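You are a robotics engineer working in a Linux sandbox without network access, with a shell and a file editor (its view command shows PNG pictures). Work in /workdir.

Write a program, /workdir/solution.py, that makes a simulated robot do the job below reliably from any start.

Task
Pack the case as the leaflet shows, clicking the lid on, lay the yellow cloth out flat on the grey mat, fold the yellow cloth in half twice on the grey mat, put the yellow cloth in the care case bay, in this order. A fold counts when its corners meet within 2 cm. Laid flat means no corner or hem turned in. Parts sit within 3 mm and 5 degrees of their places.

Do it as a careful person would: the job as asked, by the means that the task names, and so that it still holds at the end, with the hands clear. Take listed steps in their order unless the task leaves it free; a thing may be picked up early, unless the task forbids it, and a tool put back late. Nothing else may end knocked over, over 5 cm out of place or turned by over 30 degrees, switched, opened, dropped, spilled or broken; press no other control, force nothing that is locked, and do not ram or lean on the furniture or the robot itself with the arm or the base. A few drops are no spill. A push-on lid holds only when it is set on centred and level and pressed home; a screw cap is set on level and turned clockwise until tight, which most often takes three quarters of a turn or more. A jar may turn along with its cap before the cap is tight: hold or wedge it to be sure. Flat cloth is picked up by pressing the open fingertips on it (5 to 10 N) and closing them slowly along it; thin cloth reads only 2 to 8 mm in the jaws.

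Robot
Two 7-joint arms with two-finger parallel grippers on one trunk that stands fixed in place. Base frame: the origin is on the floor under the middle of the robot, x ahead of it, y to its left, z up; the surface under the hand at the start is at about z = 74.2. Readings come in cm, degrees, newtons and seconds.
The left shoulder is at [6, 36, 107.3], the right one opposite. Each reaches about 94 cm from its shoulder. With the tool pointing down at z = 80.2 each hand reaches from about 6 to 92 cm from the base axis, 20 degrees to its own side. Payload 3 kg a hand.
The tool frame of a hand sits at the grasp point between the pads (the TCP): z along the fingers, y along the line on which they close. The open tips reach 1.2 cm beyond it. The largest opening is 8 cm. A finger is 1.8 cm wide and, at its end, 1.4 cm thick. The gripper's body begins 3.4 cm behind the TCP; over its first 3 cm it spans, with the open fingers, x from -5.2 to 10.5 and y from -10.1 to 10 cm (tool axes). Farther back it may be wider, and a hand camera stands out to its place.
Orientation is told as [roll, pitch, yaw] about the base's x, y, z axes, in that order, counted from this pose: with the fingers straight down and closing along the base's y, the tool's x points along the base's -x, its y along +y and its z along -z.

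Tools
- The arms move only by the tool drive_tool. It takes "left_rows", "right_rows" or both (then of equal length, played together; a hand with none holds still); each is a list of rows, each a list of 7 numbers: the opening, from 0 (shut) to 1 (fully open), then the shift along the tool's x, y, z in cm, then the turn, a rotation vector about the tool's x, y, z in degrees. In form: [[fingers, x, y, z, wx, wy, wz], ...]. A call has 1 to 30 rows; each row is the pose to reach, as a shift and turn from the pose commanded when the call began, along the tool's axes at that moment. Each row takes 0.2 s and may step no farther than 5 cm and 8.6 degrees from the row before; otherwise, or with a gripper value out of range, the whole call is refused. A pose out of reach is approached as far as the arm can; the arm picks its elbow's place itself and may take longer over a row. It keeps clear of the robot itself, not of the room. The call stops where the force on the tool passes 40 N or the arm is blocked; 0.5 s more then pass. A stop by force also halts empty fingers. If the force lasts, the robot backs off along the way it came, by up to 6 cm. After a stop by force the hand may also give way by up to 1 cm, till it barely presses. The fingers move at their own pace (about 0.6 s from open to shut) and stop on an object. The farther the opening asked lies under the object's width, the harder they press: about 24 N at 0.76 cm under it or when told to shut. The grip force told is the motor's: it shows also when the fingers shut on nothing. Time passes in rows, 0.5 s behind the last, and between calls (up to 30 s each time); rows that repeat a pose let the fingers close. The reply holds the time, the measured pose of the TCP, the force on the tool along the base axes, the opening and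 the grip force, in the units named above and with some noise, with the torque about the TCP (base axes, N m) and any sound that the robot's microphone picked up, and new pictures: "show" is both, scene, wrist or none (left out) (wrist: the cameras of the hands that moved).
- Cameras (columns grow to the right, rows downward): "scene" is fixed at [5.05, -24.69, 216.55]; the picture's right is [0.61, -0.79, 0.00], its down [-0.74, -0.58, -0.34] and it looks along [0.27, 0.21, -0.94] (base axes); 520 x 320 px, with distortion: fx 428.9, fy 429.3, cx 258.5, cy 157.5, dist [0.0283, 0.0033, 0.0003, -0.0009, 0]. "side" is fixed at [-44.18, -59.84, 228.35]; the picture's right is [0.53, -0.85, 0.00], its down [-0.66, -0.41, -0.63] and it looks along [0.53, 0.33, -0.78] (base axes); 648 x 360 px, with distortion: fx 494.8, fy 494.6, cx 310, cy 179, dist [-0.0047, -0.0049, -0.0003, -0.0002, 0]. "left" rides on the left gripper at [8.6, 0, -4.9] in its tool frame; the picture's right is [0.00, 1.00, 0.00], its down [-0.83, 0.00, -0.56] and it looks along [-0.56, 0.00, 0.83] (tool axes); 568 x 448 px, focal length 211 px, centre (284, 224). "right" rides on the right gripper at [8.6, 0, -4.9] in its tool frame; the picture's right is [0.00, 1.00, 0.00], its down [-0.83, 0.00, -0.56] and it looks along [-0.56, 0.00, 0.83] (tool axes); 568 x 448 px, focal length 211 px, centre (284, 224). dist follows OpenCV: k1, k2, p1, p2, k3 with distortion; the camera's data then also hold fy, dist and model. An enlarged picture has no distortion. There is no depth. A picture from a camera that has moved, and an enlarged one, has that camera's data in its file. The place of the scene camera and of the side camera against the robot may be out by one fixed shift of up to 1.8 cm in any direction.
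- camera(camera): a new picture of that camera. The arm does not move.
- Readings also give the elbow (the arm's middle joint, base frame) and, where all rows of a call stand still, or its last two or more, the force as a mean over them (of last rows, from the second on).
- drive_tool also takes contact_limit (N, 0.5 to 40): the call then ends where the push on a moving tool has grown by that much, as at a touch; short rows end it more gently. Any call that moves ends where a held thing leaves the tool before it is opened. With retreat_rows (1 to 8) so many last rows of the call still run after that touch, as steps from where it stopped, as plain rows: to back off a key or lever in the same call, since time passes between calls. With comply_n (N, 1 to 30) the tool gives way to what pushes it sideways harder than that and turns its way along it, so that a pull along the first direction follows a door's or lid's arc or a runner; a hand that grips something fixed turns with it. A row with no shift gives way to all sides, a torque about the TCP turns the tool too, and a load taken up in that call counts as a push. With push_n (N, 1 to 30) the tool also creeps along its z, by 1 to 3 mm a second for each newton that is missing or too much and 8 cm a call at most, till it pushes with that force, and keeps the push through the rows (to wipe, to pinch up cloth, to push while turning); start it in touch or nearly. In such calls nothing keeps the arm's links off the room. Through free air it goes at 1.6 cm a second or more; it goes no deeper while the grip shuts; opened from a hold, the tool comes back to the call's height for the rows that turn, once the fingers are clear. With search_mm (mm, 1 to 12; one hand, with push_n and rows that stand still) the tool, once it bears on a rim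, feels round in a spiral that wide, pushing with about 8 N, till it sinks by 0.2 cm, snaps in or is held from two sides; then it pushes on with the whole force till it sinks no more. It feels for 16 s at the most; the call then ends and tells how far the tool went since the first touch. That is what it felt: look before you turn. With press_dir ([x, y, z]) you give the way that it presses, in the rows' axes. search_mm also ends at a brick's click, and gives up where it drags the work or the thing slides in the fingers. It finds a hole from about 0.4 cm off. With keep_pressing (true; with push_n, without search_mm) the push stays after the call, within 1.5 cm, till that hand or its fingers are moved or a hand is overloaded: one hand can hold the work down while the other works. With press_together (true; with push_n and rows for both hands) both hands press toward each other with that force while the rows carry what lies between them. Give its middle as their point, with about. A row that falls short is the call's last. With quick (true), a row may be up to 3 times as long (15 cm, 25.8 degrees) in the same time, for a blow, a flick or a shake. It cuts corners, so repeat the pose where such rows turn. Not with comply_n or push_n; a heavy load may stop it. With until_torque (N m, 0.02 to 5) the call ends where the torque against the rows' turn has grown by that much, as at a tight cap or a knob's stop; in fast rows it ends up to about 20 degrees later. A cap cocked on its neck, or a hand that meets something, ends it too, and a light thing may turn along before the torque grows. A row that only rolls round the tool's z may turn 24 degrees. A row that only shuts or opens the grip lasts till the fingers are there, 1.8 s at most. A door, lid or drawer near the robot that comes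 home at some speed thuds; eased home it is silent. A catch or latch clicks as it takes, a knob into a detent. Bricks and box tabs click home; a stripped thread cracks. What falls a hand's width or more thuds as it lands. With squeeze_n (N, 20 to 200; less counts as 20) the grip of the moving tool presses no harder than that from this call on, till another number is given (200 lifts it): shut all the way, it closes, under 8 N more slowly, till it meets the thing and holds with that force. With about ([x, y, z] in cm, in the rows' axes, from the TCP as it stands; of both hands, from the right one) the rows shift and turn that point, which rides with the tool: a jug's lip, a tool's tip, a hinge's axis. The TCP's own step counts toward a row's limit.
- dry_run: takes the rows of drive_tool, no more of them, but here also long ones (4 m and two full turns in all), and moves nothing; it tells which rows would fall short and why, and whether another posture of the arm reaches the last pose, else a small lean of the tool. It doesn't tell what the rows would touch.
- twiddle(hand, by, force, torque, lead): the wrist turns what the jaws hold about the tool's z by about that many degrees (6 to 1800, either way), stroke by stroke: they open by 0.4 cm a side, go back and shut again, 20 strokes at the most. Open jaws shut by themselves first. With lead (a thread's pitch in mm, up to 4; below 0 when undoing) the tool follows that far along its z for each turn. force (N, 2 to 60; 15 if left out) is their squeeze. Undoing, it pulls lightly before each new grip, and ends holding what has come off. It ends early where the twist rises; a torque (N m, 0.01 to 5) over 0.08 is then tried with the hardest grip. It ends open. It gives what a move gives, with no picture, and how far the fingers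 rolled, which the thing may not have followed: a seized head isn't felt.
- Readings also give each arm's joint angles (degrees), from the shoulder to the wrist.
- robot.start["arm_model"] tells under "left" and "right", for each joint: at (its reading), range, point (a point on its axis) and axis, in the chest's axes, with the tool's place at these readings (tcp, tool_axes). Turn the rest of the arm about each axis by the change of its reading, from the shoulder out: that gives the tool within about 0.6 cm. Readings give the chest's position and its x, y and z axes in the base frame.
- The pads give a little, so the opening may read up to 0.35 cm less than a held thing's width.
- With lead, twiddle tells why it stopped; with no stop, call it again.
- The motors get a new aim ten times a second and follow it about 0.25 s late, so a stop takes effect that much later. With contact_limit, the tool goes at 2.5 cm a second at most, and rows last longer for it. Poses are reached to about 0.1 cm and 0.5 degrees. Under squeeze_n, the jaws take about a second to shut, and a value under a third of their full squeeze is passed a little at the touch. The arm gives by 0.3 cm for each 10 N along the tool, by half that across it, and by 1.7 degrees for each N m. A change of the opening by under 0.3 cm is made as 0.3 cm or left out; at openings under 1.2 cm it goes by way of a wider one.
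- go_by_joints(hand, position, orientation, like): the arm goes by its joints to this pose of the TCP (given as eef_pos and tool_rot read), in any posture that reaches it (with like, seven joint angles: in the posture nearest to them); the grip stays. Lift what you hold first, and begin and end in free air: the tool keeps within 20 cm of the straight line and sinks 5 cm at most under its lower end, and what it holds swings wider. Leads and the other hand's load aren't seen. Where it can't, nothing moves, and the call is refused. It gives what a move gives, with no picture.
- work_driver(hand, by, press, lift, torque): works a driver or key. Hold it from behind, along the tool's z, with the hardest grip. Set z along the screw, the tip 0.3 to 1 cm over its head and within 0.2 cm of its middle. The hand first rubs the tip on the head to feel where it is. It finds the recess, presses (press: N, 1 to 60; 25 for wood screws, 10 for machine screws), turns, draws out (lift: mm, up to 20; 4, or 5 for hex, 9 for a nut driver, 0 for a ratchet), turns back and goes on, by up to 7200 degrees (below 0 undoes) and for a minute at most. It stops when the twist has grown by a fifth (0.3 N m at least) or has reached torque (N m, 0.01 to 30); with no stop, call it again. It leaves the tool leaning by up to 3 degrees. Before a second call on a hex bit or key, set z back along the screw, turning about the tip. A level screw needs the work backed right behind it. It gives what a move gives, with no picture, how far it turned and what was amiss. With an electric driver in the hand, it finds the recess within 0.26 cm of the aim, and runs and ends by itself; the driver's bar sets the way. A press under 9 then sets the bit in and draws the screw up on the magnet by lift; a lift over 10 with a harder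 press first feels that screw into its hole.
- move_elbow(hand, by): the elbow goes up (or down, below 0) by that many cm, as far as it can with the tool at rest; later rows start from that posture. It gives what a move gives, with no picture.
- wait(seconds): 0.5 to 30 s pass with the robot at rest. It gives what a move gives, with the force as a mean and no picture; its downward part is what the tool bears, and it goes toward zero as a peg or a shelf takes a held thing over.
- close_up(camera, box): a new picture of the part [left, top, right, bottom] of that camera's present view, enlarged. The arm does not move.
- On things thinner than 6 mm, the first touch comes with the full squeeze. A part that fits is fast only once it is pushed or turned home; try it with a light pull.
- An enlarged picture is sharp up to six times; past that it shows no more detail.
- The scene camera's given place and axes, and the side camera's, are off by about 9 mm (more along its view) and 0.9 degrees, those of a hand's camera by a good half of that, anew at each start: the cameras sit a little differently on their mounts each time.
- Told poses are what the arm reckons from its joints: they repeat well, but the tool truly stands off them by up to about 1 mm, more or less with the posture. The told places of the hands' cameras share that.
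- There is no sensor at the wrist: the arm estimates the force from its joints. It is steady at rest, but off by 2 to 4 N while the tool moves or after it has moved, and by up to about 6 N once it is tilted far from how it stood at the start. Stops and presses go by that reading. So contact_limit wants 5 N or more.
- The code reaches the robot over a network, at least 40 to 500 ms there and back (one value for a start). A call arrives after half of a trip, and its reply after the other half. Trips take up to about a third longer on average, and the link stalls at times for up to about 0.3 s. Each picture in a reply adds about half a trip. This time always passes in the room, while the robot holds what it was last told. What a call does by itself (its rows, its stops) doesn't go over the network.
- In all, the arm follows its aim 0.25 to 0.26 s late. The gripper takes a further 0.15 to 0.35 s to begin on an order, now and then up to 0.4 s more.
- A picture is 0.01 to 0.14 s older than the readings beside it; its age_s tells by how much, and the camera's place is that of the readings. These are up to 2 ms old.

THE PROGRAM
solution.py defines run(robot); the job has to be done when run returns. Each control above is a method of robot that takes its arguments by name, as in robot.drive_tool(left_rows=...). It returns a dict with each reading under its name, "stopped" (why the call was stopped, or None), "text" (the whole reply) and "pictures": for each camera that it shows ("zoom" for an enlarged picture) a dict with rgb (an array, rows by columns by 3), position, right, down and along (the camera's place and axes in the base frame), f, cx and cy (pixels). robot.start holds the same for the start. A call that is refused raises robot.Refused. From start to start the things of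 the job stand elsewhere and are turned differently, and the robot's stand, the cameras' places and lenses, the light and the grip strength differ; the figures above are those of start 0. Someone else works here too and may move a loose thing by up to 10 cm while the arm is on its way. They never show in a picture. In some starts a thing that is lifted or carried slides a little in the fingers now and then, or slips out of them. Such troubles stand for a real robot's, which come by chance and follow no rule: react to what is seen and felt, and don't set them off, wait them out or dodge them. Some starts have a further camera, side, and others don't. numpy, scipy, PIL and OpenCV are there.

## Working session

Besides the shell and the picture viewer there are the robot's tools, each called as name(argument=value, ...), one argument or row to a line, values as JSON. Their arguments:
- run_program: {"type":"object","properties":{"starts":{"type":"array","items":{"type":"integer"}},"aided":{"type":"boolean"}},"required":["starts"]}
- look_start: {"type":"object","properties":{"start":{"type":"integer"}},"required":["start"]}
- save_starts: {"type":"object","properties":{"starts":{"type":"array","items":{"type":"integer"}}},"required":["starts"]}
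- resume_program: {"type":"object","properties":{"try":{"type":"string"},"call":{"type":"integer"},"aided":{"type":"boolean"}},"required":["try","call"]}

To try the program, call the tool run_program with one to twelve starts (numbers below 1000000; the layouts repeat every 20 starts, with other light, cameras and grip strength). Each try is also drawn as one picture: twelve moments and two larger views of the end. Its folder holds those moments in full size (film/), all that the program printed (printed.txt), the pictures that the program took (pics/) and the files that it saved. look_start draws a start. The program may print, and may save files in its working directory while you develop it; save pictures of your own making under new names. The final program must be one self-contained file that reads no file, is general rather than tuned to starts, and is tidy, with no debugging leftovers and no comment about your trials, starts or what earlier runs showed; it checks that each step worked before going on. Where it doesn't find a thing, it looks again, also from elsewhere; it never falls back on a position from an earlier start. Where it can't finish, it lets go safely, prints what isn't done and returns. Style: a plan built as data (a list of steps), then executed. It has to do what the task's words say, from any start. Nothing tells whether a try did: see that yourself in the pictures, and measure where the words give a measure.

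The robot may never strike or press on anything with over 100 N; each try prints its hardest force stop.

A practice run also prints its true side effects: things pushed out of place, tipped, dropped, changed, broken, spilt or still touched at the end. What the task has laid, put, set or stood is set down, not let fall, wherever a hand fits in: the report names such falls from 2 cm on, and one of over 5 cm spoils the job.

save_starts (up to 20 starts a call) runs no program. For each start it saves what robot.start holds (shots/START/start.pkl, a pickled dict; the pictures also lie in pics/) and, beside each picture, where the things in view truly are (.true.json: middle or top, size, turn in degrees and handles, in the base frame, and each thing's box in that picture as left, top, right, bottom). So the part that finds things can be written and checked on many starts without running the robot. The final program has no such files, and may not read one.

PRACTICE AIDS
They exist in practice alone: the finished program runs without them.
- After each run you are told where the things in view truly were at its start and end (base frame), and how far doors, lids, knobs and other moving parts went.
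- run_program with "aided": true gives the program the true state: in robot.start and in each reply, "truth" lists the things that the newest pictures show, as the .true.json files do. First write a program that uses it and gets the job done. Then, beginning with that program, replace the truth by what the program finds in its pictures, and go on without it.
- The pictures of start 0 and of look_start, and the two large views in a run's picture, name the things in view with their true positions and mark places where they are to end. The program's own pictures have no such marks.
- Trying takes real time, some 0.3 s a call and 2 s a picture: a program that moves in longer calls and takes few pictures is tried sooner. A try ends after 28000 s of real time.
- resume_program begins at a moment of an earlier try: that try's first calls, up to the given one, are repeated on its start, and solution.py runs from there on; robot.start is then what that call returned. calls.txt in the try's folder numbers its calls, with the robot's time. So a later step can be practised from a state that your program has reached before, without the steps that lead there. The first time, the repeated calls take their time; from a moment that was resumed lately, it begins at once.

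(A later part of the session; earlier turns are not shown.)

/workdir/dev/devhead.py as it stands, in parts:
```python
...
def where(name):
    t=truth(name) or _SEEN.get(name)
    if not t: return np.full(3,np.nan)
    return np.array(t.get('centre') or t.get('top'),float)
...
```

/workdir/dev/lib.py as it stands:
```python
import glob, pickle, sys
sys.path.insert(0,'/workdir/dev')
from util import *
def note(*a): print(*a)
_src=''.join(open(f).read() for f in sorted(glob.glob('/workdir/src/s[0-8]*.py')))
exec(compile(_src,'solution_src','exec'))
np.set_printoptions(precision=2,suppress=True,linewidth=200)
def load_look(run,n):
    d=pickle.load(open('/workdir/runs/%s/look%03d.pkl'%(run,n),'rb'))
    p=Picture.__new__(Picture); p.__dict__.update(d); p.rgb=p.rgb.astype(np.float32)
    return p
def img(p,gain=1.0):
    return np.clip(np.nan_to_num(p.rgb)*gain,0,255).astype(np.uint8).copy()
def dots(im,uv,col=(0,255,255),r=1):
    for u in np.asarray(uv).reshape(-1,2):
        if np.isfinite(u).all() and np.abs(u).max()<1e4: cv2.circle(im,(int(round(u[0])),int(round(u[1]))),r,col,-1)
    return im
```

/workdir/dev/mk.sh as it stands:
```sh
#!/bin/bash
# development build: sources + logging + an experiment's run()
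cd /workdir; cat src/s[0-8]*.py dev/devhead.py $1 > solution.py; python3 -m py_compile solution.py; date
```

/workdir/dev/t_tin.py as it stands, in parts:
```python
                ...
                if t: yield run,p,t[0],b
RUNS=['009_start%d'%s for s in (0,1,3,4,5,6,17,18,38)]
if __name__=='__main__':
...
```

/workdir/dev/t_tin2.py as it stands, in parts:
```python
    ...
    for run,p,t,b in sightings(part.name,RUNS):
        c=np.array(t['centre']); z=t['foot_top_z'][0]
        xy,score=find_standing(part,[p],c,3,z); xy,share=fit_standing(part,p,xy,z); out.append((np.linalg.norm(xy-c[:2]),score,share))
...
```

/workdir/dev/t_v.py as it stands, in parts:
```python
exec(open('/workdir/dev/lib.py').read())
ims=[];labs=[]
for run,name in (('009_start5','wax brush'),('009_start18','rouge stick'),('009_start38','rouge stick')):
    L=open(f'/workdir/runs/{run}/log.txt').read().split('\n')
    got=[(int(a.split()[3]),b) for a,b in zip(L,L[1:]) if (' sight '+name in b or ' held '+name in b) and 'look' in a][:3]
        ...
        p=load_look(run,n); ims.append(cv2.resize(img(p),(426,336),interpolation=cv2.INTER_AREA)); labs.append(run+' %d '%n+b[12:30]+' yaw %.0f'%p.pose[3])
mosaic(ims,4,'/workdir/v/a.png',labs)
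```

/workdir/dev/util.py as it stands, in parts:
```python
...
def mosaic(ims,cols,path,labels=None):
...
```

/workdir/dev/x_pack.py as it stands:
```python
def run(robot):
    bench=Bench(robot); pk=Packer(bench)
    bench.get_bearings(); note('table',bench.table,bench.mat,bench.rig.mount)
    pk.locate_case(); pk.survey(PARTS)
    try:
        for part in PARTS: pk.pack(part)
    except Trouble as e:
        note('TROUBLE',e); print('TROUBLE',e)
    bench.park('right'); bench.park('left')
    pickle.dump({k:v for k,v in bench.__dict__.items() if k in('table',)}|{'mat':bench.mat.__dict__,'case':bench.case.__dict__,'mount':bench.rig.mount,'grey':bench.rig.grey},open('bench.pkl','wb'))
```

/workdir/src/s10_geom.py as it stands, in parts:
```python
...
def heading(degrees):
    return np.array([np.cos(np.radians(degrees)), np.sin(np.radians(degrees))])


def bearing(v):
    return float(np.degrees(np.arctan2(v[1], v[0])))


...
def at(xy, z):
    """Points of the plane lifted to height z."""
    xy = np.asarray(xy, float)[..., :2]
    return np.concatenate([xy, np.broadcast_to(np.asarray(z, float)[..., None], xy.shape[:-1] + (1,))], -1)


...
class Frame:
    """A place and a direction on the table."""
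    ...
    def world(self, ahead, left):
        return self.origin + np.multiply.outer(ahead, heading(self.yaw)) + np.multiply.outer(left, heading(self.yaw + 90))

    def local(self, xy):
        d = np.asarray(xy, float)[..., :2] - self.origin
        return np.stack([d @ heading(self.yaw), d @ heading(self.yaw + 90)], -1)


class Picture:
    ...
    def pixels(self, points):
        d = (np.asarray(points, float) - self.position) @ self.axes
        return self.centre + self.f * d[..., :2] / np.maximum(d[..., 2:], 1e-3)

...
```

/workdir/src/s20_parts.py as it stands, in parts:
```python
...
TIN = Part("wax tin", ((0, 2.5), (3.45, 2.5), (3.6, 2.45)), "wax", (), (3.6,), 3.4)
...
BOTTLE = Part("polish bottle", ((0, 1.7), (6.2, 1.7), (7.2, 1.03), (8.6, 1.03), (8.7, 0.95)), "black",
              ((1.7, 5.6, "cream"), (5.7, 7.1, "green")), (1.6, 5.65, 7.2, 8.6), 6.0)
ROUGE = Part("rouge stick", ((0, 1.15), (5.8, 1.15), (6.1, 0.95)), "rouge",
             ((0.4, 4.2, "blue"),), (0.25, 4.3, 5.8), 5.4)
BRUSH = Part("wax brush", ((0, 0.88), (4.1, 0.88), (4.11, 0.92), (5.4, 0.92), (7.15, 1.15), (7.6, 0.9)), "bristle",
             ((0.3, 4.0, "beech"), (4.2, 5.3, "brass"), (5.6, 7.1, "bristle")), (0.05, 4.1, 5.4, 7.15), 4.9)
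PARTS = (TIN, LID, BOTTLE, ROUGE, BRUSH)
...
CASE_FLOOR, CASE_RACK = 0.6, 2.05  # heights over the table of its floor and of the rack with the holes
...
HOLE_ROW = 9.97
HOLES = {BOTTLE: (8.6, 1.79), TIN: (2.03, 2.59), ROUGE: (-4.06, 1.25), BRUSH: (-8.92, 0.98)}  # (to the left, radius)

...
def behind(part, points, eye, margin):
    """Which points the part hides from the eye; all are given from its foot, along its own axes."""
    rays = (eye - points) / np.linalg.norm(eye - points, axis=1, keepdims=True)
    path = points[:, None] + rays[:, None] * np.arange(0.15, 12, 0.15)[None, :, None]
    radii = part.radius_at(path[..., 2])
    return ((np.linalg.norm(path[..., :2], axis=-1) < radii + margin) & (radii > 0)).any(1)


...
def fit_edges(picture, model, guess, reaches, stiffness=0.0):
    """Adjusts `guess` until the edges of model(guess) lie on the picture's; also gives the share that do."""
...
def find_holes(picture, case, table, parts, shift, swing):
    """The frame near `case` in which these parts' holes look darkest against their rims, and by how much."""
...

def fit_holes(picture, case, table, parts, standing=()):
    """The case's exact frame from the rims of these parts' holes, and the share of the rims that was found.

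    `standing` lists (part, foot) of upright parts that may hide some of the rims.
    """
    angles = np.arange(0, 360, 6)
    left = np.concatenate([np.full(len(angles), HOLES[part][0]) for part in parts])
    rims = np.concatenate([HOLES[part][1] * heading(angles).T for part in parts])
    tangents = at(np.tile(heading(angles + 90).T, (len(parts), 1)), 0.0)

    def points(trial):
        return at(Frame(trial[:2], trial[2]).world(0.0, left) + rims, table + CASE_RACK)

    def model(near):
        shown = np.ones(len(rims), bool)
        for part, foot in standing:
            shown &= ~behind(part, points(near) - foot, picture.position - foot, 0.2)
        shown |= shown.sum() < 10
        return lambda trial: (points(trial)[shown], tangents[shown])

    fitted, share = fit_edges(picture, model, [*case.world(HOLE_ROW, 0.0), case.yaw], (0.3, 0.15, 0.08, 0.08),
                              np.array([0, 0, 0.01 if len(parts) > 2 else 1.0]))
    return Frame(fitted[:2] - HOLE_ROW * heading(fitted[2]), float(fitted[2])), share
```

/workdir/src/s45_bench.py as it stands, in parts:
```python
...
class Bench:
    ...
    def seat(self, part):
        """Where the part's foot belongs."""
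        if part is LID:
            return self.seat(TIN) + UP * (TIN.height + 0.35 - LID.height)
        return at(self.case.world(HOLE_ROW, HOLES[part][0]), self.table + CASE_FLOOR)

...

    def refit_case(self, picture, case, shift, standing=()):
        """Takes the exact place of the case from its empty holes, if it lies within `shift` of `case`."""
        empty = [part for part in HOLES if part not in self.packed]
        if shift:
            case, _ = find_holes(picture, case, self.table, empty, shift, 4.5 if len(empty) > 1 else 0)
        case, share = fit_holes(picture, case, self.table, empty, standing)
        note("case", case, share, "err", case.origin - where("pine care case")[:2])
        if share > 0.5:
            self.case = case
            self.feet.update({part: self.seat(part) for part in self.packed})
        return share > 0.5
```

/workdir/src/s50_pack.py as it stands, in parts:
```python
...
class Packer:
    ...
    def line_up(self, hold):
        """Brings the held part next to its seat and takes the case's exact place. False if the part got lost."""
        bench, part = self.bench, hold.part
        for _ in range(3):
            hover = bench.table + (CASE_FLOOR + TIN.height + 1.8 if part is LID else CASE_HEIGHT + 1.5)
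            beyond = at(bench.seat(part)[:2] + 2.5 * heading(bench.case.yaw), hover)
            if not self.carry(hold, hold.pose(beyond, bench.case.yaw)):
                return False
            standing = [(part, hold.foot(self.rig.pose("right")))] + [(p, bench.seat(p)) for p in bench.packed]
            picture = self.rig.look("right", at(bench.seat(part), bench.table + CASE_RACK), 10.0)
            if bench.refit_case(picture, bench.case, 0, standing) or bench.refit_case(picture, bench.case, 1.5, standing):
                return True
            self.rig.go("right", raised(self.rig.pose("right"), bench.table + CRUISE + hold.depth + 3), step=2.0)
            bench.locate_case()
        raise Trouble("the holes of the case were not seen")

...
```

```bash
cd /workdir && cat > dev/t_holes.py <<'EOF'
exec(open('/workdir/dev/lib.py').read())
rng=np.random.default_rng(0); good=[];bad=[];ims=[]
for run in ['009_start%d'%s for s in (0,1,3,4,6,17,18,38)]:
    L=open(f'/workdir/runs/{run}/log.txt').read().split('\n'); k=0
    for h,a,b in zip(L,L[1:],L[2:]):
        if ' case Frame' in b and 'look' in a and 'held' in h:
            part=[p for p in PARTS if p.name in h][0]; packed=PARTS[:PARTS.index(part)]
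            p=load_look(run,int(a.split()[3])); T={t['name']:t for t in p.truth}; c=T['pine care case']; case=Frame(np.array(c['centre'][:2]),c['yaw']+90)
            st=[(q,at(T[q.name]['centre'][:2],T[q.name]['foot_top_z'][0])) for q in (part,)+packed if q.name in T]
            empty=[q for q in HOLES if q not in packed]
            f,sh=fit_holes(p,case,74.0,empty,st); good.append((sh,np.linalg.norm(f.world(HOLE_ROW,0)-case.world(HOLE_ROW,0))))
            if sh<0.6 and len(ims)<6:
                im=img(p)
                for q in empty: dots(im,p.pixels(at(f.world(HOLE_ROW,HOLES[q][0])+HOLES[q][1]*heading(np.arange(0,360,20)).T,74+CASE_RACK)))
                ims.append(im)
            for d in (0.5,1,2,4):
                c2=Frame(case.origin+d*heading(rng.uniform(0,360)),case.yaw); f2,s2=fit_holes(p,c2,74.0,empty,st)
                e=np.linalg.norm(f2.world(HOLE_ROW,0)-case.world(HOLE_ROW,0))
                if e>0.3: bad.append((s2,d,len(empty)))
good=np.array(good); print(np.sort(good[:,0])[:10],np.sort(good[:,1])[-8:]); print(sorted(bad)[-10:]); mosaic(ims,3,'/workdir/v/a.png')
EOF
python3 dev/t_holes.py
```

```text
[0.51 0.52 0.54 0.57 0.58 0.59 0.6  0.6  0.6  0.61] [0.13 0.14 0.15 0.15 0.15 0.16 0.18 0.2 ]
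[(0.5761589403973509, 4, 3), (0.5833333333333334, 1, 1), (0.6, 1, 1), (0.6033057851239669, 4, 3), (0.65, 2, 1), (0.65, 2, 1), (0.6565656565656566, 4, 2), (0.6875, 4, 2), (0.725, 4, 1), (0.746268656716418, 0.5, 3)]
```

View /workdir/v/a.png

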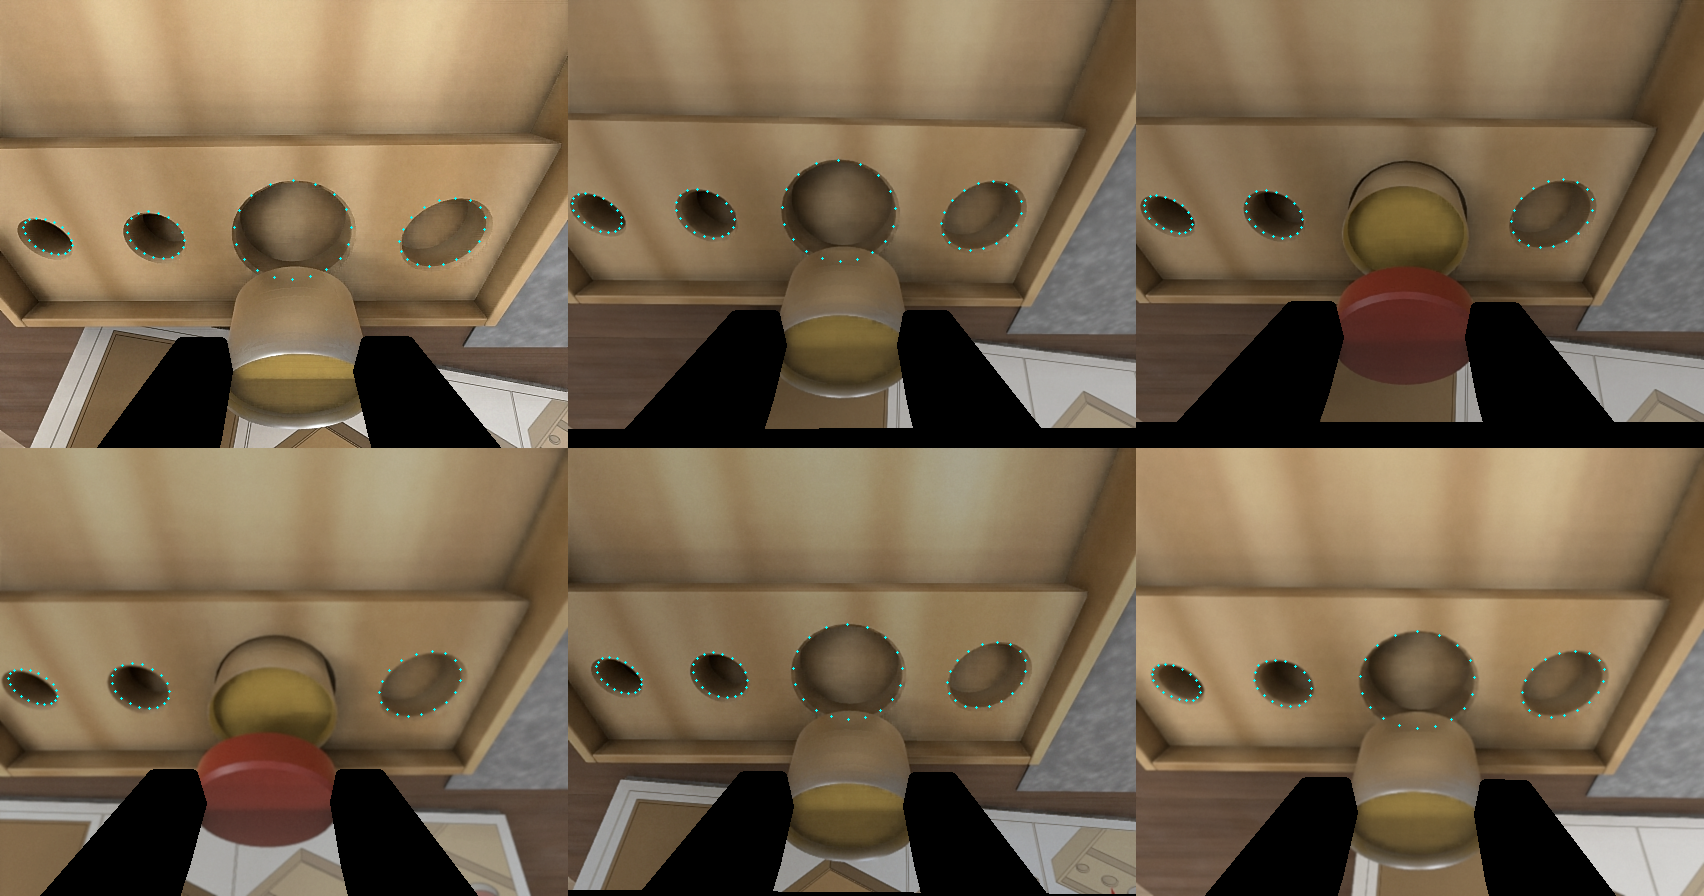

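```bash
cd /workdir && cat > dev/t_holes2.py <<'EOF'
exec(open('/workdir/dev/lib.py').read())
R={q:[] for q in HOLES}; rng=np.random.default_rng(0); G=[];B=[]
for run in ['009_start%d'%s for s in (0,1,3,4,6,17,18,38)]:
    L=open(f'/workdir/runs/{run}/log.txt').read().split('\n'); k=0
    for h,a,b in zip(L,L[1:],L[2:]):
        if ' case Frame' in b and 'look' in a:
            part=([p for p in PARTS if p.name in h and 'held' in h]+[None])[0]; packed=PARTS[:PARTS.index(part)] if part else ()
            p=load_look(run,int(a.split()[3])); T={t['name']:t for t in p.truth}; c=T['pine care case']; case=Frame(np.array(c['centre'][:2]),c['yaw']+90)
            empty=[q for q in HOLES if q not in packed]
            f,sc=find_holes(p,case,74.0,empty,1.5,4.5 if len(empty)>1 else 0); G.append((sc,np.linalg.norm(f.world(HOLE_ROW,0)-case.world(HOLE_ROW,0))))
            for d in (2.5,4,7):
                c2=Frame(case.origin+d*heading(rng.uniform(0,360)),case.yaw); f,sc=find_holes(p,c2,74.0,empty,1.5,4.5 if len(empty)>1 else 0); B.append((round(sc,3),len(empty),round(float(np.linalg.norm(f.world(HOLE_ROW,0)-case.world(HOLE_ROW,0))),1)))
            for q in empty:
                if q is part and q is TIN: continue
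                ang=np.arange(0,360,6)
                def model(near): return lambda t:(at(t[:2]+t[2]*heading(ang).T,74+CASE_RACK),at(heading(ang+90).T,0.))
                c0=case.world(HOLE_ROW,HOLES[q][0]); g,sh=fit_edges(p,model,[*c0,HOLES[q][1]],(0.3,0.15,0.1))
                off=c0-p.position[:2]
                R[q].append((*(g[:2]-c0),g[2],sh,*(off/(p.position[2]-76))))
for q in R:
    r=np.array(R[q]); print(q.name,len(r),np.median(r,0),r.std(0)[:3])
    A=np.c_[r[:,4],np.ones(len(r))]; print('   slope x',np.linalg.lstsq(A,r[:,0],rcond=None)[0], 'slope y',np.linalg.lstsq(np.c_[r[:,5],np.ones(len(r))],r[:,1],rcond=None)[0])
G=np.array(G); print(np.sort(G[:,0])[:8].round(3).tolist(),np.sort(G[:,1])[-6:]); print(sorted(B)[-12:])
EOF
python3 dev/t_holes2.py
```

```text
polish bottle 32 [ 0.01 -0.02  1.75  0.95  0.53  0.46] [0.06 0.07 0.02]
   slope x [ 0.02 -0.01] slope y [-0.05  0.02]
wax tin 8 [-0.02  0.    2.56  0.95  0.24  0.07] [0.04 0.06 0.01]
   slope x [ 0.02 -0.01] slope y [-2.3   0.14]
rouge stick 40 [ 0.02  0.05  1.19  0.97  0.51 -0.6 ] [0.08 0.1  0.04]
   slope x [ 0.1  -0.03] slope y [-0.09  0.01]
wax brush 48 [ 0.02  0.    0.95  0.96  0.51 -0.73] [0.06 0.08 0.04]
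   slope x [ 0.18 -0.05] slope y [-0.   -0.01]
[0.082, 0.091, 0.093, 0.096, 0.096, 0.102, 0.107, 0.107] [0.38 0.39 0.57 0.6  0.61 0.81]
[(0.125, 1, 4.4), (0.126, 1, 6.1), (0.131, 1, 4.7), (0.131, 1, 6.0), (0.138, 2, 4.1), (0.142, 1, 5.1), (0.147, 2, 5.1), (0.151, 2, 4.8), (0.153, 1, 4.2), (0.154, 1, 4.4), (0.162, 2, 0.7), (0.197, 1, 4.7)]
```

```bash
cd /workdir && python3 - <<'EOF'
p='src/s20_parts.py'; s=open(p).read()
a=s.index('def fit_holes')
s=s[:a]+'''def fit_hole(picture, centre, radius, standing):
    """The exact middle of a hole near `centre`, and the share of its rim that was found.

    `standing` lists (part, foot) of upright parts that may hide some of the rim.
    """
    angles = np.arange(0, 360, 6)
    rim, tangents = at(radius * heading(angles).T, 0.0), at(heading(angles + 90).T, 0.0)

    def model(near):
        shown = np.ones(len(rim), bool)
        for part, foot in standing:
            shown &= ~behind(part, rim + at(near, centre[2]) - foot, picture.position - foot, 0.2)
        shown |= shown.sum() < 10
        return lambda trial: (rim[shown] + at(trial, centre[2]), tangents[shown])

    return fit_edges(picture, model, centre[:2], (0.45, 0.25, 0.15, 0.1))


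def fit_case(picture, case, table, parts, standing=(), focus=0.0):
    """The case's exact frame from these parts' holes, truest near the place `focus` of their row; or None."""
    lefts, middles = [], []
    for left, radius in (HOLES[part] for part in parts):
        middle, share = fit_hole(picture, at(case.world(HOLE_ROW, left), table + CASE_RACK), radius, standing)
        if share > 0.78:
            lefts.append(left)
            middles.append(middle)
    if 2 * len(lefts) <= len(parts) - (len(parts) == 2):
        return None
    lefts, middles = np.array(lefts), np.array(middles)
    yaw = bearing(np.polyfit(lefts, middles, 1)[0]) - 90 if np.ptp(lefts) > 10 else case.yaw
    origins = middles - Frame(np.zeros(2), yaw).world(HOLE_ROW, lefts)
    if np.ptp(origins, axis=0).max() > 0.45:
        return None
    return Frame(np.average(origins, 0, 1 / (4 + (lefts - focus) ** 2)), yaw)


'''
s=s.replace("HOLES = {BOTTLE: (8.6, 1.79), TIN: (2.03, 2.59), ROUGE: (-4.06, 1.25), BRUSH: (-8.92, 0.98)}","HOLES = {BOTTLE: (8.58, 1.76), TIN: (2.03, 2.56), ROUGE: (-4.02, 1.2), BRUSH: (-8.92, 0.95)}")
open(p,'w').write(s)
p='src/s45_bench.py'; s=open(p).read()
a=s.index('    def refit_case')
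s=s[:a]+'''    def refit_case(self, picture, case, shift, standing=(), focus=0.0):
        """Takes the exact place of the case from its empty holes, if it lies within `shift` of `case`."""
        empty = [part for part in HOLES if part not in self.packed]
        if shift:
            case, _ = find_holes(picture, case, self.table, empty, shift, 4.5 if len(empty) > 1 else 0)
        case = fit_case(picture, case, self.table, empty, standing, focus)
        note("case", case, shift, "err", case and case.origin - where("pine care case")[:2])
        if case:
            self.case = case
            self.feet.update({part: self.seat(part) for part in self.packed})
        return bool(case)


'''
open(p,'w').write(s)
p='src/s50_pack.py'; s=open(p).read()
s=s.replace('''            if bench.refit_case(picture, bench.case, 0, standing) or bench.refit_case(picture, bench.case, 1.5, standing):
''','''            focus = bench.case.local(bench.seat(part))[1]
            if any(bench.refit_case(picture, bench.case, shift, standing, focus) for shift in (0, 1.5)):
''')
open(p,'w').write(s)
EOF
cat > dev/t_holes.py <<'EOF'
exec(open('/workdir/dev/lib.py').read())
rng=np.random.default_rng(0); good=[];bad=[];n=0
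for run in ['009_start%d'%s for s in (0,1,3,4,6,17,18,38)]:
    L=open(f'/workdir/runs/{run}/log.txt').read().split('\n'); k=0
    for h,a,b in zip(L,L[1:],L[2:]):
        if ' case Frame' in b and 'look' in a:
            part=([p for p in PARTS if p.name in h and 'held' in h]+[None])[0]; packed=PARTS[:PARTS.index(part)] if part else ()
            p=load_look(run,int(a.split()[3])); T={t['name']:t for t in p.truth}; c=T['pine care case']; case=Frame(np.array(c['centre'][:2]),c['yaw']+90)
            st=[(q,at(T[q.name]['centre'][:2],T[q.name]['foot_top_z'][0])) for q in (part,)+packed if q and q.name in T]
            empty=[q for q in HOLES if q not in packed]; focus=HOLES.get(part,(2,))[0]
            f=fit_case(p,case,74.0,empty,st,focus); good.append(np.linalg.norm(f.world(HOLE_ROW,focus)-case.world(HOLE_ROW,focus)) if f else 9)
            for d in (0.5,1,2,4):
                c2=Frame(case.origin+d*heading(rng.uniform(0,360)),case.yaw); f2=fit_case(p,c2,74.0,empty,st,focus); n+=1
                if f2 and np.linalg.norm(f2.world(HOLE_ROW,0)-case.world(HOLE_ROW,0))>0.3: bad.append((d,len(empty)))
print(len(good),np.sort(good)[-10:]); print(n,bad)
EOF
python3 dev/t_holes.py; sed -i 's/pk.survey(PARTS)/pk.survey()/; s/pk.locate_case()/bench.locate_case()/' dev/x_pack.py; dev/mk.sh dev/x_pack.py
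```

```text
48 [0.14 0.15 0.15 0.2  9.   9.   9.   9.   9.   9.  ]
192 [(4, 2)]
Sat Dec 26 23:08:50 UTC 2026
```

```bash
cd /workdir && python3 - <<'EOF'
s=open('dev/t_holes.py').read()
s=s.replace("            for d in (0.5,1,2,4):","""            if not f: print(run,part and part.name,[(lambda r:((r[0]-case.world(HOLE_ROW,HOLES[q][0])).round(2).tolist(),round(r[1],2)))(fit_hole(p,at(case.world(HOLE_ROW,HOLES[q][0]),74+CASE_RACK),HOLES[q][1],st)) for q in empty])
            for d in ():""")
exec(s)
EOF
```

```text
009_start3 polish bottle [([-0.1, 0.16], 0.87), ([-0.1, 0.07], 0.2), ([0.0, 0.0], 0.0)]
009_start4 wax tin [([0.15, -0.02], 0.97), ([0.13, -0.08], 0.85), ([0.14, -0.12], 0.77), ([0.14, -0.1], 0.62)]
009_start4 polish bottle [([0.1, 0.01], 0.92), ([0.15, -0.16], 0.6), ([0.0, 0.0], 0.0)]
009_start17 wax tin [([-0.03, -0.04], 0.65), ([0.03, -0.03], 0.91), ([-0.02, 0.09], 0.6), ([-0.03, 0.25], 0.62)]
009_start17 red lid [([-0.05, -0.03], 0.72), ([-0.04, 0.11], 0.62), ([-0.05, 0.29], 0.53)]
009_start38 polish bottle [([0.1, -0.02], 0.75), ([0.16, -0.15], 0.84), ([0.0, 0.0], 0.0)]
48 [0.14 0.15 0.15 0.2  9.   9.   9.   9.   9.   9.  ]
0 []
```

```bash
cd /workdir && python3 - <<'EOF'
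p='src/s20_parts.py'; s=open(p).read()
a=s.index('    lefts, middles = [], []')
s=s[:a]+'''    lefts = np.array([HOLES[part][0] for part in parts])
    expected = at(case.world(HOLE_ROW, lefts), table + CASE_RACK)
    middles, shares = map(np.array, zip(*(fit_hole(picture, centre, HOLES[part][1], standing)
                                          for centre, part in zip(expected, parts))))
    found = shares > np.where(np.linalg.norm(middles - expected[:, :2], axis=1) < 0.3, 0.58, 0.8)
    if not found[np.argmin(np.abs(lefts - focus))] and found.sum() < 2:
        return None
    lefts, middles, shares = lefts[found], middles[found], shares[found]
    yaw = bearing(np.polyfit(lefts, middles, 1)[0]) - 90 if np.ptp(lefts) > 10 else case.yaw
    origins = middles - Frame(np.zeros(2), yaw).world(HOLE_ROW, lefts)
    if np.ptp(origins, axis=0).max() > 0.5:
        return None
    return Frame(np.average(origins, 0, shares ** 4 / (4 + (lefts - focus) ** 2)), yaw)


'''
open(p,'w').write(s)
EOF
python3 dev/t_holes.py;  dev/mk.sh dev/x_pack.py
```

```text
48 [0.13 0.13 0.13 0.14 0.15 0.15 0.15 0.19 0.2  9.  ]
192 [(2, 3), (4, 2), (4, 1), (2, 1), (4, 2), (2, 3)]
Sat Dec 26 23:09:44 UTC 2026
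```

run_program(
  starts=[2,5,18,7,8,9,13,15],
  aided=true,
)

```text
start 2: the program ran to its end; ended at 305 s after 153 calls; force stops 0; side effects: none; picture: runs/013_start2/film.png
truly, at the start (base frame, cm): polish bottle middle [33.0, 26.7, 78.4], turned -7.0 degrees; wax tin middle [34.6, 38.3, 75.8], turned -123.0 degrees; rouge stick middle [49.3, 21.5, 77.0], turned -122.0 degrees; wax brush middle [46.2, 16.4, 77.8], turned -159.0 degrees; red lid middle [36.5, 18.2, 74.6], turned -36.0 degrees; yellow cloth middle [63.2, 24.0, 75.8], its own corners [[60.5, 36.4, 74.1], [61.2, 26.9, 74.1], [71.1, 18.2, 74.1], [72.2, 18.9, 74.1]], 23% lying open; grey mat top [51.0, -8.5, 74.2], turned -90.0 degrees; care case bay top [44.1, -41.0, 74.6], turned -90.0 degrees; pine care case middle [48.0, -41.0, 75.7], turned -90.0 degrees; leaflet middle [83.3, -40.1, 87.3], turned -98.0 degrees
truly, at the end (base frame, cm): polish bottle middle [58.0, -32.4, 78.9], turned -9.0 degrees; wax tin middle [58.1, -39.0, 76.4], turned -113.0 degrees; rouge stick middle [58.0, -45.1, 77.6], turned -123.0 degrees; wax brush middle [58.0, -50.0, 78.4], turned 170.0 degrees; red lid middle [58.1, -39.0, 77.9], turned -143.0 degrees; yellow cloth middle [63.2, 24.0, 75.8], its own corners [[60.5, 36.4, 74.1], [61.2, 26.9, 74.1], [71.1, 18.2, 74.1], [72.2, 18.9, 74.1]], 23% lying open; grey mat top [51.0, -8.5, 74.2], turned -90.0 degrees; care case bay top [44.1, -41.0, 74.6], turned -90.0 degrees; pine care case middle [48.0, -41.0, 75.7], turned -90.0 degrees

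start 5: the program ran to its end; ended at 380 s after 194 calls; force stops 0; side effects: none; picture: runs/013_start5/film.png
truly, at the start (base frame, cm): polish bottle middle [57.5, 39.2, 78.4], turned 156.0 degrees; wax tin middle [51.6, 24.9, 75.8], turned -152.0 degrees; rouge stick middle [54.2, 34.0, 77.0], turned 98.0 degrees; wax brush middle [60.4, 20.5, 77.8], turned -131.0 degrees; red lid middle [42.4, 21.0, 74.6], turned -146.0 degrees; yellow cloth middle [67.4, 28.1, 75.9], its own corners [[64.9, 39.4, 74.1], [64.1, 29.2, 74.1], [77.6, 22.0, 74.1], [59.1, 21.9, 74.8]], 28% lying open; grey mat top [61.0, -3.5, 74.2], turned -90.0 degrees; care case bay top [54.1, -36.0, 74.6], turned -90.0 degrees; pine care case middle [58.0, -36.0, 75.7], turned -90.0 degrees; leaflet middle [93.5, -22.9, 87.3], turned -91.0 degrees
truly, at the end (base frame, cm): polish bottle middle [67.9, -27.4, 78.9], turned 137.0 degrees; wax tin middle [68.0, -33.9, 76.4], turned -152.0 degrees; rouge stick middle [67.9, -40.1, 77.6], turned 98.0 degrees; wax brush middle [67.9, -44.9, 78.4], turned -150.0 degrees; red lid middle [68.0, -33.9, 77.9], turned -146.0 degrees; yellow cloth middle [67.3, 28.1, 75.8], its own corners [[64.9, 39.5, 74.1], [64.1, 29.2, 74.1], [77.5, 22.0, 74.1], [58.4, 22.3, 74.1]], 30% lying open; grey mat top [61.0, -3.5, 74.2], turned -90.0 degrees; care case bay top [54.1, -36.0, 74.6], turned -90.0 degrees; pine care case middle [58.0, -36.0, 75.7], turned -90.0 degrees

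start 18: the program ran to its end; ended at 414 s after 185 calls; force stops 0; side effects: none; picture: runs/013_start18/film.png
truly, at the start (base frame, cm): polish bottle middle [55.7, 20.2, 78.4], turned 29.0 degrees; wax tin middle [51.8, 30.8, 75.8], turned 109.0 degrees; rouge stick middle [69.6, 19.0, 77.0], turned 81.0 degrees; wax brush middle [61.9, 39.5, 77.8], turned -44.0 degrees; red lid middle [47.8, 21.3, 74.6], turned -117.0 degrees; yellow cloth middle [72.7, 28.9, 76.0], its own corners [[70.0, 39.7, 74.1], [68.3, 30.1, 74.1], [84.3, 23.8, 74.1], [66.4, 21.4, 74.1]], 28% lying open; grey mat top [66.0, -3.5, 74.2], turned -90.0 degrees; care case bay top [59.1, -36.0, 74.6], turned -90.0 degrees; pine care case middle [63.0, -36.0, 75.7], turned -90.0 degrees
truly, at the end (base frame, cm): polish bottle middle [73.0, -27.3, 78.9], turned 29.0 degrees; wax tin middle [73.1, -33.9, 76.4], turned 157.0 degrees; rouge stick middle [73.0, -40.0, 77.6], turned 31.0 degrees; wax brush middle [73.0, -44.9, 78.4], turned -58.0 degrees; red lid middle [73.1, -33.9, 77.9], turned -129.0 degrees; yellow cloth middle [72.7, 28.7, 75.7], its own corners [[70.0, 39.7, 74.1], [68.3, 30.1, 74.1], [84.3, 23.8, 74.1], [66.3, 21.3, 74.1]], 31% lying open; grey mat top [66.0, -3.5, 74.2], turned -90.0 degrees; care case bay top [59.1, -36.0, 74.6], turned -90.0 degrees

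start 7: the program ran to its end; ended at 343 s after 165 calls; force stops 0; side effects: none; picture: runs/013_start7/film.png
truly, at the start (base frame, cm): polish bottle middle [48.6, 26.4, 78.4], turned -12.0 degrees; wax tin middle [39.9, 26.3, 75.8], turned -112.0 degrees; rouge stick middle [38.8, 17.7, 77.0], turned 88.0 degrees; wax brush middle [34.3, 15.6, 77.8], turned 32.0 degrees; red lid middle [45.8, 41.5, 74.6], turned -20.0 degrees; yellow cloth middle [63.3, 24.8, 76.2], its own corners [[57.9, 35.3, 74.1], [60.0, 25.9, 74.9], [75.4, 21.8, 74.1], [55.6, 17.6, 74.1]], 28% lying open; grey mat top [51.0, -8.5, 74.2], turned -90.0 degrees; care case bay top [44.1, -41.0, 74.6], turned -90.0 degrees; leaflet middle [81.9, -17.5, 87.3], turned -88.0 degrees; pine care case middle [48.0, -41.0, 75.7], turned -90.0 degrees
truly, at the end (base frame, cm): polish bottle middle [57.9, -32.3, 78.9], turned -12.0 degrees; wax tin middle [57.9, -39.0, 76.4], turned -123.0 degrees; rouge stick middle [57.8, -45.0, 77.6], turned 83.0 degrees; wax brush middle [57.7, -50.0, 78.4], turned 15.0 degrees; red lid middle [57.9, -39.0, 77.9], turned -19.0 degrees; yellow cloth middle [63.3, 24.8, 76.2], its own corners [[57.9, 35.3, 74.1], [60.0, 25.9, 74.9], [75.4, 21.8, 74.1], [55.6, 17.6, 74.1]], 28% lying open; grey mat top [51.0, -8.5, 74.2], turned -90.0 degrees; care case bay top [43.9, -40.8, 74.6], turned -91.0 degrees; pine care case middle [47.9, -40.8, 75.7], turned -91.0 degrees

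start 8: the program ran to its end; ended at 373 s after 161 calls; force stops 0; side effects: none; picture: runs/013_start8/film.png
truly, at the start (base frame, cm): polish bottle middle [39.2, 32.9, 78.4], turned -4.0 degrees; wax tin middle [33.6, 7.4, 75.8], turned 56.0 degrees; rouge stick middle [29.1, 17.1, 77.0], turned -134.0 degrees; wax brush middle [47.7, 32.6, 77.8], turned -133.0 degrees; red lid middle [42.6, 18.6, 74.6], turned -93.0 degrees; yellow cloth middle [57.7, 19.0, 76.3], its own corners [[51.4, 28.2, 74.1], [56.8, 20.8, 74.3], [68.1, 16.8, 74.1], [57.9, 16.8, 81.8]], 21% lying open; grey mat top [46.0, -13.5, 74.2], turned -90.0 degrees; care case bay top [39.1, -46.0, 74.6], turned -90.0 degrees; leaflet middle [77.4, -39.4, 87.3], turned -101.0 degrees; pine care case middle [43.0, -46.0, 75.7], turned -90.0 degrees
truly, at the end (base frame, cm): polish bottle middle [53.0, -37.5, 78.9], turned -3.0 degrees; wax tin middle [53.0, -44.1, 76.4], turned 55.0 degrees; rouge stick middle [52.7, -49.8, 77.4], turned -90.0 degrees; wax brush middle [47.7, 32.6, 77.8], turned -133.0 degrees; red lid middle [53.0, -44.1, 77.9], turned -93.0 degrees; yellow cloth middle [57.7, 19.0, 76.3], its own corners [[51.4, 28.2, 74.1], [56.8, 20.8, 74.3], [68.1, 16.8, 74.1], [57.9, 16.8, 81.8]], 21% lying open; grey mat top [46.0, -13.5, 74.2], turned -90.0 degrees; care case bay top [39.0, -46.0, 74.6], turned -90.0 degrees; pine care case middle [43.0, -46.0, 75.7], turned -90.0 degrees
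TROUBLE not found standing: rouge stick

start 9: the program ran to its end; ended at 612 s after 264 calls; force stops 0; side effects: none; picture: runs/013_start9/film.png
truly, at the start (base frame, cm): polish bottle middle [40.4, 23.8, 78.4], turned 100.0 degrees; wax tin middle [47.0, 28.5, 75.8], turned -73.0 degrees; rouge stick middle [34.4, 29.4, 77.0], turned -168.0 degrees; wax brush middle [43.3, 14.0, 77.8], turned 32.0 degrees; red lid middle [34.7, 15.5, 74.6], turned -28.0 degrees; yellow cloth middle [60.4, 25.2, 75.9], its own corners [[56.3, 37.2, 74.6], [55.5, 27.4, 74.9], [69.6, 20.4, 74.1], [68.9, 21.9, 74.1]], 23% lying open; grey mat top [51.0, -8.5, 74.2], turned -90.0 degrees; care case bay top [44.1, -41.0, 74.6], turned -90.0 degrees; leaflet middle [79.9, -34.2, 87.3], turned -104.0 degrees; pine care case middle [48.0, -41.0, 75.7], turned -90.0 degrees
truly, at the end (base frame, cm): polish bottle middle [58.0, -32.4, 78.9], turned 100.0 degrees; wax tin middle [58.1, -38.9, 76.4], turned 68.0 degrees; rouge stick middle [48.7, -14.0, 75.4], turned -178.0 degrees; wax brush middle [43.3, 14.0, 77.8], turned 32.0 degrees; red lid middle [58.1, -38.9, 77.9], turned -49.0 degrees; yellow cloth middle [60.4, 25.2, 75.9], its own corners [[56.3, 37.2, 74.6], [55.5, 27.4, 74.9], [69.6, 20.4, 74.1], [68.9, 21.9, 74.1]], 23% lying open; grey mat top [51.0, -8.5, 74.2], turned -90.0 degrees; care case bay top [44.1, -41.0, 74.6], turned -90.0 degrees; pine care case middle [48.0, -41.0, 75.7], turned -90.0 degrees
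TROUBLE the rouge stick could not be picked up

start 13: the program ran to its end; ended at 534 s after 215 calls; force stops 0; side effects: none; picture: runs/013_start13/film.png
truly, at the start (base frame, cm): polish bottle middle [32.5, 25.7, 78.4], turned 39.0 degrees; wax tin middle [42.6, 24.5, 75.8], turned -93.0 degrees; rouge stick middle [42.9, 16.0, 77.0], turned -110.0 degrees; wax brush middle [37.6, 39.8, 77.8], turned 138.0 degrees; red lid middle [32.1, 14.4, 74.6], turned -24.0 degrees; yellow cloth middle [58.2, 23.9, 75.8], its own corners [[57.1, 35.4, 74.1], [58.5, 25.4, 74.1], [68.5, 18.0, 74.1], [52.2, 15.5, 74.2]], 31% lying open; grey mat top [51.0, -8.5, 74.2], turned -90.0 degrees; care case bay top [44.1, -41.0, 74.6], turned -90.0 degrees; leaflet middle [82.8, -30.1, 87.3], turned -88.0 degrees; pine care case middle [48.0, -41.0, 75.7], turned -90.0 degrees
truly, at the end (base frame, cm): polish bottle middle [32.5, 25.7, 78.4], turned 39.0 degrees; wax tin middle [55.3, -19.2, 76.0], turned 168.0 degrees; rouge stick middle [42.9, 16.0, 77.0], turned -110.0 degrees; wax brush middle [37.6, 39.8, 77.8], turned 138.0 degrees; red lid middle [32.1, 14.4, 74.6], turned -24.0 degrees; yellow cloth middle [58.2, 23.9, 75.8], its own corners [[57.1, 35.4, 74.1], [58.5, 25.4, 74.1], [68.5, 18.0, 74.1], [52.2, 15.5, 74.2]], 31% lying open; grey mat top [51.0, -8.5, 74.2], turned -90.0 degrees; care case bay top [44.1, -41.0, 74.6], turned -90.0 degrees; pine care case middle [48.0, -41.0, 75.7], turned -90.0 degrees
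TROUBLE the wax tin could not be picked up

start 15: the program ran to its end; ended at 309 s after 169 calls; force stops 0; side effects: none; picture: runs/013_start15/film.png
truly, at the start (base frame, cm): polish bottle middle [44.4, 42.4, 78.4], turned 105.0 degrees; wax tin middle [43.0, 29.1, 75.8], turned 178.0 degrees; rouge stick middle [41.1, 18.2, 77.0], turned 36.0 degrees; wax brush middle [50.3, 13.7, 77.8], turned 9.0 degrees; red lid middle [61.5, 39.4, 74.6], turned 178.0 degrees; yellow cloth middle [67.2, 23.5, 75.8], its own corners [[61.8, 32.6, 74.1], [62.6, 23.9, 74.3], [77.3, 18.8, 74.1], [76.2, 19.6, 74.5]], 22% lying open; grey mat top [56.0, -8.5, 74.2], turned -90.0 degrees; care case bay top [49.1, -41.0, 74.6], turned -90.0 degrees; leaflet middle [85.1, -33.6, 87.3], turned -101.0 degrees; pine care case middle [53.0, -41.0, 75.7], turned -90.0 degrees
truly, at the end (base frame, cm): polish bottle middle [63.0, -32.4, 78.9], turned 104.0 degrees; wax tin middle [63.1, -39.0, 76.4], turned 137.0 degrees; rouge stick middle [63.0, -45.1, 77.6], turned 36.0 degrees; wax brush middle [63.0, -50.0, 78.4], turned 9.0 degrees; red lid middle [63.1, -39.0, 77.9], turned -173.0 degrees; yellow cloth middle [67.2, 23.5, 75.8], its own corners [[61.8, 32.6, 74.1], [62.6, 23.9, 74.3], [77.3, 18.8, 74.1], [76.2, 19.6, 74.5]], 22% lying open; grey mat top [56.0, -8.5, 74.2], turned -90.0 degrees; care case bay top [49.1, -41.0, 74.6], turned -90.0 degrees; pine care case middle [53.0, -41.0, 75.7], turned -90.0 degrees
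```

```bash
cd /workdir; cat > dev/lg.sh <<'EOF'
#!/bin/bash
# compact log view: lg.sh run [grep-pattern] 
grep -v "look " /workdir/runs/$1/log.txt | grep -E "${2:-.}" | sed "s/array//g; s/'true', //; s/  */ /g; s/stopped in row//; s/; the comm[a-z ,']*//; s/Frame(origin=//; s/np.float64//g" | awk '{$2=""; print}' | cut -c1-${3:-150}
EOF
chmod +x dev/lg.sh; for s in 2 5 18 7 15; do echo == $s; dev/lg.sh 013_start$s "STOP|refit|untwist|searched|blocked|cloth gap|case None"; done; echo == 8; dev/lg.sh 013_start8 "carry|refit|untwist|searched|blocked|cloth gap|case None|held rouge|thud" 220;  echo == 9; dev/lg.sh 013_start9 "carry|refit|untwist|searched|blocked|cloth gap|case None|rouge|thud" 220 | head -20; echo == 13; dev/lg.sh 013_start13 "carry|refit|untwist|searched|blocked|cloth gap|case None|tin|thud" 220 | head -14
```

```text
== 2
143.9  untwist None [22.4, 41.5, 34.1, 100.2, -30.6, 47.7, 41.0]
== 5
101.5  untwist None [0.7, 31.8, 39.2, 125.4, -36.0, 34.3, 66.1]
197.9  refit 0.52 [-0.53 -0.18 -0.77] 0.69
197.9  refit 0.52 [0. 1.08 0.3 ] 0.7
299.5  cloth gap wax brush 0.62
316.9  refit 0.42 [ 0.93 2.43 -0.01] 0.66
345.0  untwist None [-3.7, 27.7, 45.1, 127.5, -32.9, 36.6, 65.1]
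== 18
241.7  cloth gap rouge stick 0.31
368.2  untwist None [-1.8, 32.8, 40.7, 117.8, -32.3, 41.1, 59.6]
== 7
214.9  untwist None [35.2, 56.9, 31.4, 68.7, -29.9, 62.0, 69.0]
335.4  searched [ 0.23 0.04 0.66 -1. 0.4 0.5 ] [-2.5 3.2 6.2]
== 15
104.1  cloth gap red lid 2.21
209.4  untwist None [-77.8, -24.4, 124.8, 134.5, 34.8, 36.4, 20.4]
== 8
195.3  untwist None [-53.3, -24.8, 110.7, 143.0, 42.2, 35.5, 22.9]
247.8  refit 0.47 [-1.06 -0.32 -1. ] 0.61
247.8  refit 0.47 [-0.4 0.29 -1.92] 0.79
247.8  held rouge stick 0.16 -0.38 -19.22 (([ 0.15, -0.01, 0.06]), {'tilt': 0})
273.3  searched [-0.02 0.2 1.11 -1.29 0.38 -0.7 ] [-1. -1.2 6.1]
288.8  searched [-0.33 0.5 0.34 -0.69 0.38 -0.2 ] [ 0.3 -0.6 2.3]
== 9
60.9  survey rouge stick [34.47 29.32] 0.71
170.4  untwist None [31.7, 45.0, 34.3, 92.2, -30.4, 52.4, 77.0]
191.3  carry 30 (right hand): the held thing left the tool2.28 [ 57.65 -24.06 84.9 0.1 0.1 -0.1 ] (([0.04, 0.17, 4.65]), {'tilt': 0})
202.4  survey rouge stick [34.47 29.29] 0.71
214.9  survey rouge stick [34.47 29.29] 0.68
248.3  sight rouge stick [34.49 29.43] 0.66 0.93 err [0.09 0.03]
253.9  gripped rouge stick 2.17 [ 0.01 -0.02 0.06 -0.4 -0.2 -0.1 ] [0. 0. 0.] (([ 0.01, -0.01, 0.05]), {'tilt': 0})
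261.4  carry 27 (right hand): the held thing left the tool0.0 [ 50.45 -15.77 81.31 -0.2 0. 0.1 ] (([1.76, 1.75, 3.56]), {'tilt': 90})
273.7  survey rouge stick [48.05 -4.52] 0.4
285.9  sight rouge stick none 0.22
296.0  survey rouge stick [48.04 -4.52] 0.42
307.0  sight rouge stick none 0.19
317.3  survey rouge stick [48.03 -4.69] 0.42
327.7  sight rouge stick none 0.2
337.2  survey rouge stick [48.03 -4.52] 0.4
348.4  sight rouge stick none 0.19
358.7  survey rouge stick [48.03 -4.52] 0.42
369.6  sight rouge stick none 0.2
378.9  survey rouge stick [47.87 -4.52] 0.38
389.5  sight rouge stick none 0.2
== 13
68.1  survey wax tin [42.65 24.66] 0.76
84.5  untwist None [33.4, 52.2, 32.3, 85.6, -32.6, 51.9, -73.8]
91.8  sight wax tin [42.6 24.52] 0.54 0.85 err [-0. 0.02]
98.0  gripped wax tin 4.9 [-0.02 -0.02 0. -0.3 0.1 -0.1 ] [150. -0. 0.] (([ 0.01, -0.01, 0.02]), {'tilt': 0})
100.5  carry 8 (right hand): the held thing left the tool0.0 [ 42.54 24.53 83.53 149.7 0. 0.2 ] (([-0.23, -2.52, 6.12]), {'tilt': 0})
116.4  survey wax tin [43.66 26.95] 0.75
133.7  sight wax tin [43.62 26.79] 0.54 0.85 err [ 0.02 -0.01]
139.9  gripped wax tin 4.9 [-0.02 -0.03 -0.07 0.3 0.1 -0.2 ] [160. -0. 0.] (([-0.02, -0.03, -0.05]), {'tilt': 0})
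148.5  carry 28 (right hand): the held thing left the tool3.9 [ 55.7 -21.21 80.95 43.3 -0.1 -0.1 ] (([-1.08, 1.75, 3.35]), {'tilt': 0})
161.6  survey wax tin [62.8 17.43] 0.51
170.7  cloth gap wax tin 0.26
173.8  sight wax tin none 0.2
181.1  survey wax tin [63.39 18.25] 0.49
191.2  cloth gap wax tin 0.26
```

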